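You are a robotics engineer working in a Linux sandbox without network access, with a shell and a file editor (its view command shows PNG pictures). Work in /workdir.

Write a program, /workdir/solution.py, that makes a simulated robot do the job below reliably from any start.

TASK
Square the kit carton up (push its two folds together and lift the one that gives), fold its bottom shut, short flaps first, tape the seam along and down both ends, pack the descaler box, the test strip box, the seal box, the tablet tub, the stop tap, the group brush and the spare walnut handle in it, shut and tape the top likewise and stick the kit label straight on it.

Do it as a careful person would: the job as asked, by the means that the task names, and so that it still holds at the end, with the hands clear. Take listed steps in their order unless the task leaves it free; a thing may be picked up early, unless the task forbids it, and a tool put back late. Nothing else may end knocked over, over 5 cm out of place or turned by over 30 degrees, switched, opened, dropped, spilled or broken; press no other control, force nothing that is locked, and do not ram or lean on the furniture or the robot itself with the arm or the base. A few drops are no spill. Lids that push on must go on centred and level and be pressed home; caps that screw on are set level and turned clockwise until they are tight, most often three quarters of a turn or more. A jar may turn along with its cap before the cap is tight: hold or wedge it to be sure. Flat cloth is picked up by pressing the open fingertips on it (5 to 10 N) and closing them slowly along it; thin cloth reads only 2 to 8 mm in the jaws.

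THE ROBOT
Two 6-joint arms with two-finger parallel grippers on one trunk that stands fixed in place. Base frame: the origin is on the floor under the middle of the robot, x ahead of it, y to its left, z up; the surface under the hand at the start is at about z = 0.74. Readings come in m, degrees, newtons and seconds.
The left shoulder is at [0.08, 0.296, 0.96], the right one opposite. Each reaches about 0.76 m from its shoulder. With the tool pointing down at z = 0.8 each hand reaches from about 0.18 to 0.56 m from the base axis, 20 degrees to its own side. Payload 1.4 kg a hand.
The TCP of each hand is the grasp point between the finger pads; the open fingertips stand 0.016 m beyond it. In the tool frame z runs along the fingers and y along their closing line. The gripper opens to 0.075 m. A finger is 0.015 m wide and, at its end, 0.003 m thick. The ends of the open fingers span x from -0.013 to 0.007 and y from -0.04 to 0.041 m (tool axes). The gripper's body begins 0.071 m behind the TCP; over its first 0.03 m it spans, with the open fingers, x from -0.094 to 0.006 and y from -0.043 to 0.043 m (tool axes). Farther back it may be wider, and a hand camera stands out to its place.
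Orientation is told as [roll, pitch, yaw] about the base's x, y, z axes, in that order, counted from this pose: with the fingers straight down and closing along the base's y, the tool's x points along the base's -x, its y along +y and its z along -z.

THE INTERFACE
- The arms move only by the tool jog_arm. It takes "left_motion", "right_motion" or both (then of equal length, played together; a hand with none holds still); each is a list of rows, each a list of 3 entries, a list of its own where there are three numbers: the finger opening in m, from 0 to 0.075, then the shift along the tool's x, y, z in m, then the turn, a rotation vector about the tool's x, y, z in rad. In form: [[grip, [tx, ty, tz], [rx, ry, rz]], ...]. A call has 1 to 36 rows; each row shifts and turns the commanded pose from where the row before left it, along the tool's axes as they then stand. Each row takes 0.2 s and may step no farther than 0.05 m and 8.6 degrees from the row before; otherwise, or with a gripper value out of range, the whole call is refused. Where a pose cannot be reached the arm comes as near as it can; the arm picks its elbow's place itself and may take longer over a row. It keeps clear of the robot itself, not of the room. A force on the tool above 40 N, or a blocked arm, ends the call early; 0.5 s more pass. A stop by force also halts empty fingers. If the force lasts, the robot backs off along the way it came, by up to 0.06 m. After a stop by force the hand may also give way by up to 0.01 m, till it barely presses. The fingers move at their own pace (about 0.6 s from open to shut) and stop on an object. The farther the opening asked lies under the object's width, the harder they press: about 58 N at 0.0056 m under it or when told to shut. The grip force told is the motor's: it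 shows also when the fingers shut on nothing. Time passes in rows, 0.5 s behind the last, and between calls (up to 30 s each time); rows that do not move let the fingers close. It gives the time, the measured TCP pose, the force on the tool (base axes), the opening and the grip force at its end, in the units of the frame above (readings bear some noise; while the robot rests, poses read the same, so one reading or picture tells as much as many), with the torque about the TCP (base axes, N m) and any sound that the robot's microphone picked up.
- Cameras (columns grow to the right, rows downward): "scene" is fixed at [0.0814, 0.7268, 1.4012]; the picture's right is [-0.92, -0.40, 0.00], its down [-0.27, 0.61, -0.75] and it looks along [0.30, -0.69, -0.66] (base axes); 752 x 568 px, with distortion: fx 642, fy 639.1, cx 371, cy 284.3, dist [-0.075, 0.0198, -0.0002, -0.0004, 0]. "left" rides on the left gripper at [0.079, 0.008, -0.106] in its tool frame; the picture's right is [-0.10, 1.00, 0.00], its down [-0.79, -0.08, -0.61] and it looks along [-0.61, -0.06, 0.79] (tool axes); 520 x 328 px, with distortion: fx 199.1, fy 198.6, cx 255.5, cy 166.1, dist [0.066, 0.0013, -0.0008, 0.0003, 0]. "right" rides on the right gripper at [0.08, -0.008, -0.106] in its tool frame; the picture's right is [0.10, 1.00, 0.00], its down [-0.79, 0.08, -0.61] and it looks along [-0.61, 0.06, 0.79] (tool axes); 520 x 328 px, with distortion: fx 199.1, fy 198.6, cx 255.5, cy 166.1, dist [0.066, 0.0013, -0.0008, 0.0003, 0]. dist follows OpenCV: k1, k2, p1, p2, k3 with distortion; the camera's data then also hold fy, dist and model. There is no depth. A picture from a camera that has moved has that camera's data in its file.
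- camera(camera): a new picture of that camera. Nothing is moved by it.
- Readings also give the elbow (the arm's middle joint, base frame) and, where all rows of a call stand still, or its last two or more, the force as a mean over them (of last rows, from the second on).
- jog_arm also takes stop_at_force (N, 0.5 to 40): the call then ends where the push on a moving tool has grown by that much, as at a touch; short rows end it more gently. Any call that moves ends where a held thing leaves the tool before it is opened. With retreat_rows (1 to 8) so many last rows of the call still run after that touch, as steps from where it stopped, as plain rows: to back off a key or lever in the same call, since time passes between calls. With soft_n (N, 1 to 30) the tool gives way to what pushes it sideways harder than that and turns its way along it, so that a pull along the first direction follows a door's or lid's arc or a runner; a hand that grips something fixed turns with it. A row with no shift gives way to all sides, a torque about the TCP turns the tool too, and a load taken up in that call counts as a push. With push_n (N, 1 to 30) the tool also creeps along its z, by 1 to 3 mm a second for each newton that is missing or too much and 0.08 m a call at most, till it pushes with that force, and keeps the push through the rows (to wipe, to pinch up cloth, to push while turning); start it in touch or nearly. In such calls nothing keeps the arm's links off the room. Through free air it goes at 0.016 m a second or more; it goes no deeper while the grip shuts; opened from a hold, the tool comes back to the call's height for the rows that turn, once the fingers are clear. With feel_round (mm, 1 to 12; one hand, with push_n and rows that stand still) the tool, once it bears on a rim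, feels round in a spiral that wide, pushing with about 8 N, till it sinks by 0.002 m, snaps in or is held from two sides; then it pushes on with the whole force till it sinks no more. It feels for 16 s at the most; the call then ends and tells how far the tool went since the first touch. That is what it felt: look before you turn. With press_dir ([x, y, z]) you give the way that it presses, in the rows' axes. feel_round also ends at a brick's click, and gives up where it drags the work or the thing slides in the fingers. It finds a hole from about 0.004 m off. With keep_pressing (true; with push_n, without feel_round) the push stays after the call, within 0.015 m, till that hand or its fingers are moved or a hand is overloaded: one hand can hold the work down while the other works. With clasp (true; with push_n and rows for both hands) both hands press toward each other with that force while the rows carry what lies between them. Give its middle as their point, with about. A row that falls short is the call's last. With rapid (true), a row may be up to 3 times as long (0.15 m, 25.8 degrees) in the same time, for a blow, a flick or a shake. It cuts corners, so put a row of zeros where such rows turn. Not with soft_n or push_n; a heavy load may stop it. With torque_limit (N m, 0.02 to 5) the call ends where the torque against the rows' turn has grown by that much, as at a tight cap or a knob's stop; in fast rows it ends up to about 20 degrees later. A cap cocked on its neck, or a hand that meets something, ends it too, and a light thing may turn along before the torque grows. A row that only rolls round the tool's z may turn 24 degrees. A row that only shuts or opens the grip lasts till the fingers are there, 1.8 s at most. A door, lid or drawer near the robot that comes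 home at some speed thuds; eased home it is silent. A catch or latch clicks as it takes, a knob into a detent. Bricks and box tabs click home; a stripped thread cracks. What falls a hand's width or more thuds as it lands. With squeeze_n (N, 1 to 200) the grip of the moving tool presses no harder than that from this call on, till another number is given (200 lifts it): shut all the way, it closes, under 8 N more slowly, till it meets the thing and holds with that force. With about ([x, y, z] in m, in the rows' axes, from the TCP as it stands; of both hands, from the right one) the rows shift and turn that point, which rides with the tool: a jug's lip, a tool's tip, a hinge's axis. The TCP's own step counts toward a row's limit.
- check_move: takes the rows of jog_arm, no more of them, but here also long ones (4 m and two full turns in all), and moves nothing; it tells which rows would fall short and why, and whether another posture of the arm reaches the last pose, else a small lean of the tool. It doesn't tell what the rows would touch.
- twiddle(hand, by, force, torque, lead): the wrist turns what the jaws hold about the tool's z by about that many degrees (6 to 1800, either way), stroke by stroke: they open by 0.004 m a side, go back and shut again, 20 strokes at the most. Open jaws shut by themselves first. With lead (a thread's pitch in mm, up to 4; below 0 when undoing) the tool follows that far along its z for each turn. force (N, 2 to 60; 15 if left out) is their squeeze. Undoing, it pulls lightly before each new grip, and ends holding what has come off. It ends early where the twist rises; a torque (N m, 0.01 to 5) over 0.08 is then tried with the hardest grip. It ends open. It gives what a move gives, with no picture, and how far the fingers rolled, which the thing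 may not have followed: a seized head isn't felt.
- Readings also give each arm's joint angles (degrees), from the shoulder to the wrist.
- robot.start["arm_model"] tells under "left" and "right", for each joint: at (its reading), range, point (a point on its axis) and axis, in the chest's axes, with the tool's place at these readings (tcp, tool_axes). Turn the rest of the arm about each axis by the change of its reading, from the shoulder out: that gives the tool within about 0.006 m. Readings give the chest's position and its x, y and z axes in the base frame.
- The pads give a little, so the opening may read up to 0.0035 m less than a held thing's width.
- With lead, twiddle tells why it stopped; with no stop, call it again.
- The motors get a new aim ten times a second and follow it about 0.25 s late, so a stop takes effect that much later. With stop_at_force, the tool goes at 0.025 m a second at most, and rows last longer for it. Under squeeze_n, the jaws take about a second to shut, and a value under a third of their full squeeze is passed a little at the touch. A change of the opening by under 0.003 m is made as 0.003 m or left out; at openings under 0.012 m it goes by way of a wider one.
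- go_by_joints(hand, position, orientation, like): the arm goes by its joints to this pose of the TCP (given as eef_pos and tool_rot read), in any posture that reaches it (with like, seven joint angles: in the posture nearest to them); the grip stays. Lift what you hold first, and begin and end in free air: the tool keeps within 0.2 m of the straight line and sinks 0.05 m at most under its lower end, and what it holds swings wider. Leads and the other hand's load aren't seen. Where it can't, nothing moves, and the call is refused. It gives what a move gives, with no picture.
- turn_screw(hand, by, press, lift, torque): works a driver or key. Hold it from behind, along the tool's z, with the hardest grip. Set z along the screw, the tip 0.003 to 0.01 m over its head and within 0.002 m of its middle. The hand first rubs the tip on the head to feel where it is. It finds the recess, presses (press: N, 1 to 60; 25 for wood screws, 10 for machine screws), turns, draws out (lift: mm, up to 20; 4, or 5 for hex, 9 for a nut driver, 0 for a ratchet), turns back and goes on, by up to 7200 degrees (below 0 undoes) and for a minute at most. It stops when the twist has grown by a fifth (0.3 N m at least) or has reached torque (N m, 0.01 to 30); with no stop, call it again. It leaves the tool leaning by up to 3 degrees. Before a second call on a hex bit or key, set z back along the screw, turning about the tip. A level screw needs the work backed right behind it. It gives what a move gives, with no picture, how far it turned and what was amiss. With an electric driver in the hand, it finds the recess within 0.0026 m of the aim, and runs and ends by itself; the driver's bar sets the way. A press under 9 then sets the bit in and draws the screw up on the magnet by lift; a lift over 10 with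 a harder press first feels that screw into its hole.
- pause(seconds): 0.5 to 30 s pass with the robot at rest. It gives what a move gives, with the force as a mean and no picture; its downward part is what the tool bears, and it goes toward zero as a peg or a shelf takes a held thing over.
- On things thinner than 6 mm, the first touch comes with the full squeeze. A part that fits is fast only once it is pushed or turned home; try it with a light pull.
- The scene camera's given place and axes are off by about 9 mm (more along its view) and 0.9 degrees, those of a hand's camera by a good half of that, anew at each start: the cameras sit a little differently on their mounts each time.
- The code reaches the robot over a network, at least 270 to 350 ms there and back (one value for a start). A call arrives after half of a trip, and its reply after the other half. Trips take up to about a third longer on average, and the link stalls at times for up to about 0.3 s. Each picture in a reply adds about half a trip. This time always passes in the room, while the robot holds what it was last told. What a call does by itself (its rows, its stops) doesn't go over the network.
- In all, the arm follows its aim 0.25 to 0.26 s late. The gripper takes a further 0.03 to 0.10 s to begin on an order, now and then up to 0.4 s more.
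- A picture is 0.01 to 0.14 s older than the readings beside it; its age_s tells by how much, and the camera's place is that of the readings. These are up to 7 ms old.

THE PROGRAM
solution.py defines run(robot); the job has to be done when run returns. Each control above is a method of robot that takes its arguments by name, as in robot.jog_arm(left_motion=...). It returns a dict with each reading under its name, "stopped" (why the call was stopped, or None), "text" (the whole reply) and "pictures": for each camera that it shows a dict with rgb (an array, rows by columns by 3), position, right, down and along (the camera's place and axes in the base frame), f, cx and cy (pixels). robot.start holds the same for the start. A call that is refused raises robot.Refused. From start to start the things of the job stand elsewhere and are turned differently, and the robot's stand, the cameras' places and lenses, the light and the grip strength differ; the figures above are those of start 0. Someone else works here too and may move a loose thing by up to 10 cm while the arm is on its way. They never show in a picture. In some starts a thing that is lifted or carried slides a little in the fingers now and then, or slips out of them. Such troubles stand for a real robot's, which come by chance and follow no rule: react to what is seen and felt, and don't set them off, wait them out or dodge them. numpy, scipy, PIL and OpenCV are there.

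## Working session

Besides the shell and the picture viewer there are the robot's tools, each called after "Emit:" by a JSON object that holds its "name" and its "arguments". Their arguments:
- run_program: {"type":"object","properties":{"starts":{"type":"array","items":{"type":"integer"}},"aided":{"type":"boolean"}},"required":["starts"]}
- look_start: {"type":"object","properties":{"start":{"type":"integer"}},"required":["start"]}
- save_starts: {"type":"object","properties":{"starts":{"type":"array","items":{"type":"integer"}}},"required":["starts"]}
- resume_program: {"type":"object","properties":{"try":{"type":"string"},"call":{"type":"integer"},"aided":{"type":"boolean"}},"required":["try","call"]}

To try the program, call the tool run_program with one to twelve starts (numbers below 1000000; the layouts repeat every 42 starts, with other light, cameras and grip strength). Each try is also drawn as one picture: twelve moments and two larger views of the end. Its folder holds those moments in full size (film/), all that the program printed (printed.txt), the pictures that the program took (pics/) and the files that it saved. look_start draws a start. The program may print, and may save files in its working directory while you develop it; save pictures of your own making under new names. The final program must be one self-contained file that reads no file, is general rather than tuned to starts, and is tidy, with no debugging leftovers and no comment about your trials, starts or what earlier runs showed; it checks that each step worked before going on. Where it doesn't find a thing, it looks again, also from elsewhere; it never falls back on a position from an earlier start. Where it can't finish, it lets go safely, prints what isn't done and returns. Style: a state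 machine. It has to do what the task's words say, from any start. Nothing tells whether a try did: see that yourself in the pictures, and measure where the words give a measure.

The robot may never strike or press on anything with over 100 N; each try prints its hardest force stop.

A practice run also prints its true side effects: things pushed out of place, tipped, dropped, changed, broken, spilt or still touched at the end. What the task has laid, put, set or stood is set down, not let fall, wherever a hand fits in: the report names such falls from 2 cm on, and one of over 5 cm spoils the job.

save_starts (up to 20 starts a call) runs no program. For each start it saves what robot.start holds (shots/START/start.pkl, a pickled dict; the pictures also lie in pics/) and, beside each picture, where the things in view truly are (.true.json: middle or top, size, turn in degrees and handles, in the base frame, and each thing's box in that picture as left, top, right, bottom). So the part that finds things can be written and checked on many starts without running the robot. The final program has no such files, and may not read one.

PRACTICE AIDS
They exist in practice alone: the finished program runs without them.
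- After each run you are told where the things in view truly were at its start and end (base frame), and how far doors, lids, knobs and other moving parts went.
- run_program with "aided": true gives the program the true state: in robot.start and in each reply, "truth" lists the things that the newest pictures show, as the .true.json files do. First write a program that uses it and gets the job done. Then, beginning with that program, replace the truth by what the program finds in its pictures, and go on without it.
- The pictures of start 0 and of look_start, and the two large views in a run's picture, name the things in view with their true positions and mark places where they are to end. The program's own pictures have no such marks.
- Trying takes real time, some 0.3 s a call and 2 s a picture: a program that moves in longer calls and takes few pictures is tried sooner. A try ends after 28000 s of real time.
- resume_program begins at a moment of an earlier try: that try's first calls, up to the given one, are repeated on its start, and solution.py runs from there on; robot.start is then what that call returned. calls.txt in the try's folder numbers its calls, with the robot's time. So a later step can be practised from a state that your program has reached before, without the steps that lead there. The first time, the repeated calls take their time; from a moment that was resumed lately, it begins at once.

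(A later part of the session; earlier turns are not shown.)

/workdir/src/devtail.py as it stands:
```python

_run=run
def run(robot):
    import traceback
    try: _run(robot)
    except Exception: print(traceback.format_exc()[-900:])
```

```bash
cd /workdir && wc -l src/*.py && cat src/ORDER && cat mk.sh l.sh v.sh
```

```text
  151 src/camera.py
  165 src/carry.py
  240 src/core.py
   99 src/dev.py
    6 src/devtail.py
  272 src/fold.py
  114 src/job.py
  196 src/motion.py
   98 src/plan.py
  138 src/survey.py
  316 src/things.py
 1795 total
core.py
plan.py
motion.py
camera.py
things.py
survey.py
carry.py
fold.py
job.py
#!/bin/bash
# usage: mk.sh exp.py  -> solution.py from the parts plus an experiment
cd /workdir; cat $(cat src/ORDER | sed 's#^#src/#') src/dev.py "$@" src/devtail.py > solution.py && python3 -m py_compile solution.py
#!/bin/bash
# l.sh [n] : logs of the newest n runs (or $R)
for R in ${R:-$(ls -d /workdir/runs/* | sort -V | tail -${1:-1})}; do echo "== $(basename $R)"; cut -c1-${W:-220} $R/log.txt | tail -${T:-400}; grep -v '^$' $R/printed.txt | tail -12; done
#!/bin/bash
# v.sh out cols scale glob...   montage from the newest run (or $R)
R=${R:-$(ls -d /workdir/runs/* | sort -V | tail -1)}; o=$1; c=$2; s=$3; shift 3
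cd $R; python3 /workdir/tools_montage.py /workdir/tmp/$o.png $c $s $(for g in "$@"; do ls $g; done)
```

```bash
cd /workdir && cat src/core.py src/plan.py
```

```text
import re
from dataclasses import dataclass, replace
from itertools import product

import cv2
import numpy as np
from scipy import sparse
from scipy.optimize import least_squares
from scipy.spatial.transform import Rotation as Rot

# ---------------------------------------------------------------- geometry

X, Y, Z = np.eye(3)
DOWN = np.diag([-1.0, 1.0, -1.0])
HANDS = ("left", "right")
SIDE = {"left": 1.0, "right": -1.0}
OTHER = {"left": "right", "right": "left"}
TABLE = 0.74
FINGERTIP = 0.016
OPEN = 0.075


class Trouble(Exception):
    """A step did not work."""


def vec(*a):
    return np.array(a, float)


def norm(v, **options):
    return np.linalg.norm(v, axis=-1, **options)


def unit(v):
    return np.asarray(v, float) / norm(v, keepdims=True)


def sin(degrees):
    return np.sin(np.radians(degrees))


def cos(degrees):
    return np.cos(np.radians(degrees))


def turn(axis, degrees):
    return Rot.from_rotvec(unit(axis) * np.radians(degrees)).as_matrix()


def rotvec(R):
    return Rot.from_matrix(R).as_rotvec()


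def angle_between(Ra, Rb):
    return np.degrees(norm(rotvec(Ra.T @ Rb)))


def wrap(degrees, period=360.0):
    return (degrees + period / 2) % period - period / 2


def heading(degrees):
    return vec(cos(degrees), sin(degrees), 0)


def bearing(v):
    return np.degrees(np.arctan2(v[1], v[0]))


def on_table(p, height=0.0):
    return vec(p[0], p[1], TABLE + height)


def tool_axes(z, x):
    """Tool frame with the fingers along z and its x as near to the given x as can be."""
    z = unit(z)
    x = unit(x - np.dot(x, z) * z)
    return np.column_stack([x, np.cross(z, x), z])


@dataclass(frozen=True, eq=False)
class Pose:
    """A place and axes for the TCP, with the finger opening (None: as it is) and the wrench that the
    hand is to exert there (force, and torque about the TCP)."""
    p: np.ndarray
    R: np.ndarray
    grip: float = None
    wrench: np.ndarray = 0.0

    def __add__(self, shift):
        return replace(self, p=self.p + shift)

    def __sub__(self, shift):
        return self + -shift

    def ahead(self, distance):
        return self + distance * self.R[:, 2]

    def opened(self, gap):
        return replace(self, grip=gap)

    def pushing(self, force, at=None):
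        at = self.tip if at is None else at
        return replace(self, wrench=self.wrench + np.r_[force, np.cross(at - self.p, force)])

    def slack(self):
        return Pose(self.p, self.R)

    @property
    def tip(self):
        return self.p + FINGERTIP * self.R[:, 2]


def tip_at(tip, R):
    return Pose(tip - FINGERTIP * R[:, 2], R)


def line(a, b, step=0.03, turn_step=7.0, count=None):
    """Poses from a (left out) to b on a straight line."""
    rv = rotvec(a.R.T @ b.R)
    n = count or int(np.ceil(max(norm(b.p - a.p) / step, np.degrees(norm(rv)) / turn_step, 1)))
    return [Pose(a.p + k * (b.p - a.p), a.R @ Rot.from_rotvec(k * rv).as_matrix(), b.grip,
                 a.wrench + k * (b.wrench - a.wrench)) for k in np.arange(1, n + 1) / n]


# ---------------------------------------------------------------- arm kinematics

UPPER, FORE, FORE_BEND, LINK = 0.264, np.hypot(0.245, 0.06), np.arctan2(0.06, 0.245), 0.0743
WRIST_TO_TCP = vec(0.044, 0, 0.166)
LOW, HIGH = vec(-148, -88, 24, -88, 2, -118), vec(173, 118, 175, 88, 178, 118)
STIFFNESS = np.radians(vec(80, 80, 80, 10, 10, 10))     # of the motors, N m per degree
GIVE = vec(0, 0.055, 0.02, 0.35, 1.05, 0.8)             # behind the motors, degrees per N m
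FRICTION = vec(0.11, 0.31, 0.25, 0.35, 0.25, 0.2)       # degrees that a joint stays behind


class Arm:
    """Kinematics of an arm as drawn. Joint angles are in degrees, one set or rows of them."""

    def __init__(self, hand):
        self.side = SIDE[hand]
        self.base = vec(0.06, 0.3 * self.side, 0.96)

    def chain(self, q):
        """The TCP's place and axes, and a point on each joint's axis with that axis."""
        s = self.side
        a = np.radians(q).T[..., None]
        out = np.cos(a[0]) * X - s * np.sin(a[0]) * Y
        normal = s * np.sin(a[0]) * X + np.cos(a[0]) * Y
        way = lambda t: np.sin(t) * out + np.cos(t) * Z
        shoulder = self.base + 0.02 * out
        elbow = shoulder + UPPER * way(a[1])
        knuckle = elbow + FORE * way(a[1] + a[2] - FORE_BEND)
        pitch = a[1] + a[2] + a[3]
        link, x0 = way(pitch), way(pitch + np.pi / 2)
        wrist = knuckle + LINK * link
        swing = s * (a[4] - np.pi / 2)
        z = np.cos(swing) * link + np.sin(swing) * normal
        y0 = np.cos(swing) * normal - np.sin(swing) * link
        x = np.cos(a[5]) * x0 - s * np.sin(a[5]) * y0
        y = np.cos(a[5]) * y0 + s * np.sin(a[5]) * x0
        R = np.stack([x, y, z], -1)
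        points = np.stack([self.base + 0 * out, shoulder, elbow, knuckle, wrist, wrist], -2)
        axes = np.stack([0 * out - s * Z, normal, normal, normal, -s * x0, -s * z], -2)
        return wrist + R @ WRIST_TO_TCP, R, points, axes

    def forward(self, q):
        return Pose(*self.chain(q)[:2])

    def inverse(self, pose):
        """Joint angles for a pose, limits not heeded; None beyond the arm's length."""
        s, R = self.side, pose.R
        w = pose.p - R @ WRIST_TO_TCP - self.base
        out = heading(bearing(w))
        z = R[:, 2]
        swing = np.arcsin(np.clip(z[1] * out[0] - z[0] * out[1], -1, 1))
        pitch = np.arctan2(z @ out, z[2]) % (2 * np.pi)
        r = w @ out - 0.02 - LINK * np.sin(pitch)
        h = w[2] - LINK * np.cos(pitch)
        c = (r * r + h * h - UPPER ** 2 - FORE ** 2) / (2 * UPPER * FORE)
        if abs(c) > 1:
            return None
        bend = np.arccos(c)
        lift = np.arctan2(r, h) - np.arctan2(FORE * np.sin(bend), UPPER + FORE * np.cos(bend))
        elbow = bend + FORE_BEND
        x0 = np.cos(pitch) * out - np.sin(pitch) * Z
        roll = np.arctan2(s * (R[:, 1] @ x0), R[:, 0] @ x0)
        return vec(-s * bearing(w), np.degrees(lift), np.degrees(elbow), wrap(np.degrees(pitch - lift - elbow)),
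                   90 + s * np.degrees(swing), np.degrees(roll))

    def jacobian(self, q):
        """Shift of the TCP and turn of the tool per radian, a row for each joint."""
        p, _, points, axes = self.chain(q)
        return np.hstack([np.cross(axes, p - points), axes])

    def weight(self, q):
        """The torque of the arm's own weight on each joint."""
        p, R, points, axes = Arm.chain(self, q)
        middles = np.stack([points[..., 1:3, :].mean(-2), points[..., 2:4, :].mean(-2), points[..., 3, :],
                            points[..., 4, :], p + R @ vec(-0.035, 0, -0.11)], -2)
        borne = np.triu(np.ones((6, 6)))[:, 1:] * vec(11.8, 8.3, 4.4, 3.4, 8.8)
        levers = borne @ middles - borne.sum(1)[:, None] * points
        return axes[..., 1] * levers[..., 0] - axes[..., 0] * levers[..., 1]


class TrueArm(Arm):
    """The arm as it really moves for given motor angles: its joints are offset and sag, its foot is shifted."""

    def __init__(self, hand, offset=0.0, shift=0.0):
        super().__init__(hand)
        self.base = self.base + shift
        self.offset = offset

    def chain(self, q):
        return super().chain(q + self.offset + GIVE * self.weight(q))

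    def inverse(self, pose):
        q = super().inverse(pose)
        return None if q is None else q - self.offset - GIVE * self.weight(q - self.offset)

    def reach(self, pose):
        """Degrees left to the nearest joint limit or to the stretched arm; below 0 when out of reach."""
        q = self.inverse(pose)
        return -50.0 if q is None else min((q - LOW).min(), (HIGH - q).min())

    def solve(self, pose):
        """Motor angles for the pose or for the nearest one allowed; the place counts more than the turn."""
        q, inward = self.inverse(pose), pose
        if q is not None and (q > LOW + 1).all() and (q < HIGH - 1).all():
            return q
        while q is None:
            inward = inward + 0.02 * unit(self.base - inward.p + pose.R @ WRIST_TO_TCP)
            q = self.inverse(inward)

        def miss(q):
            got = self.forward(q)
            return np.r_[(got.p - pose.p) * 10, rotvec(got.R @ pose.R.T)]
        return least_squares(miss, np.clip(q, LOW + 1.01, HIGH - 1.01), bounds=(LOW + 1, HIGH - 1), xtol=1e-5).x


# ---------------------------------------------------------------- ways through free air

FINGER_BALLS = np.array([[-0.003, 0.002, 0.009, 0.008], [-0.008, 0.005, -0.008, 0.013], [-0.018, 0.007, -0.03, 0.02],
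                         [-0.02, 0.004, -0.055, 0.024], [-0.055, 0.004, -0.058, 0.024]])
HAND_BALLS = np.array([[-0.044 + x, y, -0.087, 0.03] for x in (-0.027, 0.027) for y in (-0.02, 0.02)]
                      + [[-0.044, 0, -0.125, 0.038], [0.085, 0, -0.112, 0.024], [0.045, 0, -0.122, 0.014],
                         [0.012, 0, -0.132, 0.016]])
LINK_RADII = vec(0.045, 0.045, 0.045, 0.055, 0.055, 0.05, 0.045, 0.045, 0.042, 0.042)
NO_BALLS = np.zeros((0, 4))
JOINT_LEVERS = np.radians(vec(0.4, 0.4, 0.35, 0.25, 0.2, 0.12))


def hand_balls(gap, held=NO_BALLS):
    """The hand and what it holds as balls (x, y, z, radius) in the tool's axes."""
    finger = FINGER_BALLS + [0, gap / 2, 0, 0]
    return np.vstack([finger, finger * [1, -1, 1, 1], HAND_BALLS, held])


def arm_balls(arm, q, tool):
    """Middles (one set for each row of joint angles) and radii of the balls that cover an arm."""
    p, R, points, axes = arm.chain(np.atleast_2d(q))
    shoulder, elbow, knuckle, wrist = points[:, 1:5].transpose(1, 0, 2)
    links = [shoulder + k * (elbow - shoulder) for k in (0.3, 0.53, 0.77, 1)]
    links += [elbow + k * (knuckle - elbow) for k in (0.25, 0.5, 0.75, 1)]
    links += [wrist, wrist + 0.05 * arm.side * axes[:, 4]]
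    middles = np.concatenate([np.stack(links, 1), p[:, None] + tool[:, :3] @ R.transpose(0, 2, 1)], 1)
    return middles, np.r_[LINK_RADII, tool[:, 3]]


def block(middle, yaw, size):
    """An upright obstacle that stands on the table, as its foot's middle, its axes and half its extent."""
    return on_table(middle), turn(Z, yaw), vec(size[0] / 2, size[1] / 2, size[2])


STAND = [(vec(0, 0, 0.872), np.eye(3), vec(0.16, 0.45, 0.018)), (vec(0, 0, 0.7), np.eye(3), vec(0.11, 0.4, 0.16)),
         (vec(0, 0, 1.0), np.eye(3), vec(0.035, 0.035, 0.6))]


def distance_to(points, obstacle):
    middle, axes, half = obstacle
    d = np.abs((points - middle) @ axes) - half
    return norm(np.maximum(d, 0)) + np.minimum(d.max(-1), 0)


def clearance(middles, radii, blocks, balls=None, low=False):
    """For each set of balls, the least distance to the table, the blocks and the other arm's balls.
    With `low`, the fingers' ends may touch the table."""
    least = middles[..., 2] - TABLE + 0.04 * low * (radii < 0.015)
    for obstacle in blocks:
        least = np.minimum(least, distance_to(middles, obstacle))
    if balls is not None:
        others, sizes = balls
        squares = ((middles ** 2).sum(-1)[..., None] + (others ** 2).sum(-1)[..., None, :]
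                   - 2 * middles @ others.swapaxes(-1, -2))
        least = np.minimum(least, (np.sqrt(np.maximum(squares, 0)) - sizes).min(-1))
    return (least - radii).min(-1)


def joint_distance(qa, qb):
    return norm((qb - qa) * JOINT_LEVERS)


def find_way(qa, qb, room, margin=0.025):
    """Corners of a way in joint space on which room(q) keeps the margin (less near ends that do not have it)."""
    ends = room(np.array([qa, qb]))

    def shortfall(corners):
        q = np.vstack([np.linspace(a, b, int(joint_distance(a, b) / 0.015) + 2) for a, b in zip(corners, corners[1:])])
        asked = np.minimum(margin, np.minimum(ends[0] - 0.003 + 0.1 * joint_distance(q, qa),
                                              ends[1] - 0.003 + 0.1 * joint_distance(q, qb)))
        return np.maximum(asked - room(q), 0).sum()

    def cost(via):
        corners = [qa, *via, qb]
        return 200 * shortfall(corners) + sum(joint_distance(a, b) for a, b in zip(corners, corners[1:]))

    if shortfall([qa, qb]) == 0:
        return [qa, qb]
    chance = np.random.default_rng(0)
    allowed = lambda q: np.clip(q, LOW + 4, HIGH - 4)
    best = None
    for count, spread in ((1, 20), (2, 20), (2, 35), (3, 30), (3, 45), (4, 45)):
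        straight = np.linspace(qa, qb, count + 2)[1:-1]
        via = min((allowed(straight + chance.normal(0, spread, 6) + chance.normal(0, spread / 2, (count, 6)))
                   for _ in range(50)), key=cost)
        least = cost(via)
        for size in np.geomspace(15, 3, 130):
            other = allowed(via + chance.normal(0, size, via.shape) * (chance.random(via.shape) < 0.4))
            price = cost(other)
            if price < least:
                least, via = price, other
        if best is None or least < best[0]:
            best = least, [qa, *via, qb]
        if shortfall(best[1]) < 0.003:
            break
    return best[1] if shortfall(best[1]) < 0.04 else None
```

```bash
cd /workdir && cat src/motion.py
```

```text
# ---------------------------------------------------------------- moving the arms

class Hand:
    """What is known of one hand: where it is meant to be and what it was last told."""

    def __init__(self, name, start):
        self.name = name
        self.drawn, self.arm = Arm(name), TrueArm(name)
        self.holds, self.held, self.load = None, NO_BALLS, (0.0, np.zeros(3))
        self.grip = min(OPEN, float(start[name + "_finger_gap"]))
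        self.read(start)
        self.restart()

    def read(self, reply):
        rot = Rot.from_euler("xyz", reply[self.name + "_tool_rot"], degrees=True).as_matrix() @ DOWN
        self.reading = Pose(vec(*reply[self.name + "_eef_pos"]), rot)
        self.q = self.drawn.inverse(self.reading)
        if self.q is None:
            self.q = np.delete(vec(*reply[self.name + "_joint angles"]), 2)
        self.gap = reply[self.name + "_finger_gap"]

    def restart(self):
        """Takes up from where the hand has come to rest."""
        self.command, self.wanted = self.reading, self.q
        self.bias, self.drift, self.torque = np.zeros((3, 6))
        self.aim = self.pose

    @property
    def pose(self):
        return self.arm.forward(self.q - GIVE * self.torque)

    def ask(self, pose):
        """The command that makes the soft joints come to rest at this pose, with its wrench and their friction."""
        q = self.arm.solve(pose)
        weight, middle = self.load
        self.torque = self.arm.jacobian(q) @ pose.pushing(weight * Z, pose.p + pose.R @ middle).wrench
        q = q + GIVE * self.torque
        self.drift = np.clip(self.drift + (q - self.wanted) / 0.3, -1, 1)
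        self.aim, self.wanted = replace(pose, grip=None), q
        q = q + self.torque / STIFFNESS + FRICTION * self.drift + self.bias
        return self.drawn.forward(np.clip(q, LOW + 0.5, HIGH - 0.5)).opened(pose.grip)

    def rows(self, commands):
        rows = []
        for to in commands:
            p, R = self.command.p, self.command.R
            self.grip = self.grip if to.grip is None else float(to.grip)
            rows.append([self.grip, (R.T @ (to.p - p)).tolist(), rotvec(R.T @ to.R).tolist()])
            self.command = to
        return rows

    def correct(self, gain, most):
        """Asks the joints for more where they have fallen behind, up to a force of about `most`."""
        bias = self.bias + gain * (self.wanted - self.q)
        levers = norm(self.arm.jacobian(self.q)[:, :3]) + 0.03
        self.bias = bias / max(1.0, (np.abs(bias) * STIFFNESS / levers).max() / most)

    def balls(self, q=None):
        return arm_balls(self.arm, self.q if q is None else q, hand_balls(max(self.grip, self.gap), self.held))


class Rig:
    """The two arms, moved along paths of true poses."""

    def __init__(self, robot):
        self.robot = robot
        self.reply = robot.start
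        self.hands = {name: Hand(name, robot.start) for name in HANDS}
        self.left, self.right = self.hands.values()
        self.heard = ""

    def obstacles(self, without=()):
        return STAND

    def take(self, reply):
        self.reply = reply
        self.heard += " " + str(reply.get("heard") or "")
        for hand in self.hands.values():
            hand.read(reply)
        return reply

    def other(self, hand):
        return self.hands[OTHER[hand.name]]

    def send(self, commands, carrying, options):
        """Sends the commands of one or both hands in as many rows and calls as they take.
        Unless something is carried, a thing that leaves the fingers does not end the move."""
        while len(next(iter(commands.values()))):
            steps = {hand: [] for hand in commands}
            for together in zip(*commands.values()):
                legs = [(steps[hand][-1] if steps[hand] else hand.command, to) for hand, to in zip(commands, together)]
                count = max(len(line(*leg, 0.049, 8.5)) for leg in legs)
                for hand, leg in zip(commands, legs):
                    steps[hand] += line(*leg, count=count)
            motion = {hand.name + "_motion": hand.rows(steps[hand][:36]) for hand in commands}
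            reply = self.take(self.robot.jog_arm(**motion, **options))
            stopped, done = reply["stopped"], 36
            if stopped and (carrying or "left the tool" not in stopped):
                for hand in commands:
                    hand.restart()
                raise Trouble(f"the move was stopped: {stopped}")
            if stopped:
                done = int(re.search(r"row (\d+)", stopped).group(1))
            for hand in commands:
                if stopped or f"{hand.name} hand out of reach" in reply["text"]:
                    hand.command = hand.reading
            commands = {hand: steps[hand][done:] for hand in commands}

    def play(self, paths, carrying=False, **options):
        """Runs a path for one or both hands; the shorter one waits at its end."""
        n = max(map(len, paths.values()))
        self.send({hand: [hand.ask(pose) for pose in list(path) + [path[-1]] * (n - len(path))]
                   for hand, path in paths.items()}, carrying, options)

    def move(self, hand, *poses, step=0.03, turn_step=7.0, **options):
        """Straight lines through these poses."""
        corners = (hand.aim,) + poses
        self.play({hand: sum((line(a, b, step, turn_step) for a, b in zip(corners, poses)), [])}, **options)

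    def both(self, poses, count=None, **options):
        """A straight line for each hand, at the same time."""
        count = count or max(len(line(hand.aim, pose)) for hand, pose in poses.items())
        self.play({hand: line(hand.aim, pose, count=count) for hand, pose in poses.items()}, **options)

    def track(self, paths, chunk=2, most=12.0, **options):
        """Follows the paths in short calls, and after each makes up for what has held the hands back."""
        for k in range(0, max(map(len, paths.values())), chunk):
            self.play({hand: path[k:k + chunk] or path[-1:] for hand, path in paths.items()}, **options)
            for hand in paths:
                hand.correct(0.7, most)

    def settle(self, *hands, within=0.0015, **options):
        """Brings hands that hang free closer to their aim."""
        for _ in range(3):
            off = [hand for hand in hands if norm(hand.pose.p - hand.aim.p) > within and hand.arm.reach(hand.aim) > 1]
            if not off:
                return
            for hand in off:
                hand.correct(0.8, 4.0)
            self.play({hand: [hand.aim] for hand in off}, **options)

    def set_grip(self, hand, gap, **options):
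        self.play({hand: [hand.aim.opened(gap)]}, **options)

    def room(self, hand, q, without=()):
        """The free room round an arm at these joint angles."""
        return clearance(*hand.balls(q), self.obstacles(without), self.other(hand).balls())

    def ease(self, paths, without=(), gap=0.0, floor=-1.0, touch=0.0):
        """The least margin that these poses of one or both hands leave, to obstacles and, at 2.5 mm a degree,
        to the joints' limits. Once it is under `floor`, it isn't worked out further. Obstacles count as `touch` smaller."""
        least, angles = 0.04, {}
        for hand, poses in paths.items():
            least = min([least] + [hand.arm.reach(pose) / 400 for pose in poses])
            if least < max(floor, -0.1):
                return least
            angles[hand] = np.array([hand.arm.inverse(pose) for pose in poses])
        obstacles, balls = self.obstacles(without), None
        for hand, q in angles.items():
            own = arm_balls(hand.arm, q, hand_balls(gap, hand.held))
            least, balls = min(least, clearance(*own, obstacles, balls, low=True).min() + touch), own
        return least

    def easiest(self, choices, paths_of, cost=lambda choice: 0.0, **options):
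        """The choice whose poses leave the most margin, less its cost; and that margin."""
        best, worth, margin = None, -1.0, -1.0
        for choice in sorted(choices, key=cost):
            if 0.04 - cost(choice) <= worth:
                break
            ease = self.ease(paths_of(choice), floor=worth + cost(choice), **options)
            if ease - cost(choice) > worth:
                best, worth, margin = choice, ease - cost(choice), ease
        return best, margin

    def swing(self, hand, pose, without=(), **options):
        """Takes a hand to this pose through free air."""
        qa, qb = hand.arm.solve(hand.aim), hand.arm.solve(pose)
        corners = find_way(qa, qb, lambda q: self.room(hand, q, without))
        if corners is None:
            raise Trouble(f"no free way for the {hand.name} arm")
        path = []
        for a, b in zip(corners, corners[1:]):
            for n in range(1, 200):
                p, R = hand.arm.chain(np.linspace(a, b, n + 1))[:2]
                turns = np.degrees(norm(rotvec(R[1:] @ R[:-1].transpose(0, 2, 1))))
                if norm(np.diff(p, axis=0)).max() < 0.04 and turns.max() < 8:
                    break
            path += [Pose(*at) for at in zip(p[1:], R[1:])]
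            path.append(path[-1])
        hand.bias = np.zeros(6)
        self.play({hand: path[:-2] + [pose]}, **options)

    def pause(self, seconds):
        self.take(self.robot.pause(seconds=seconds))
```

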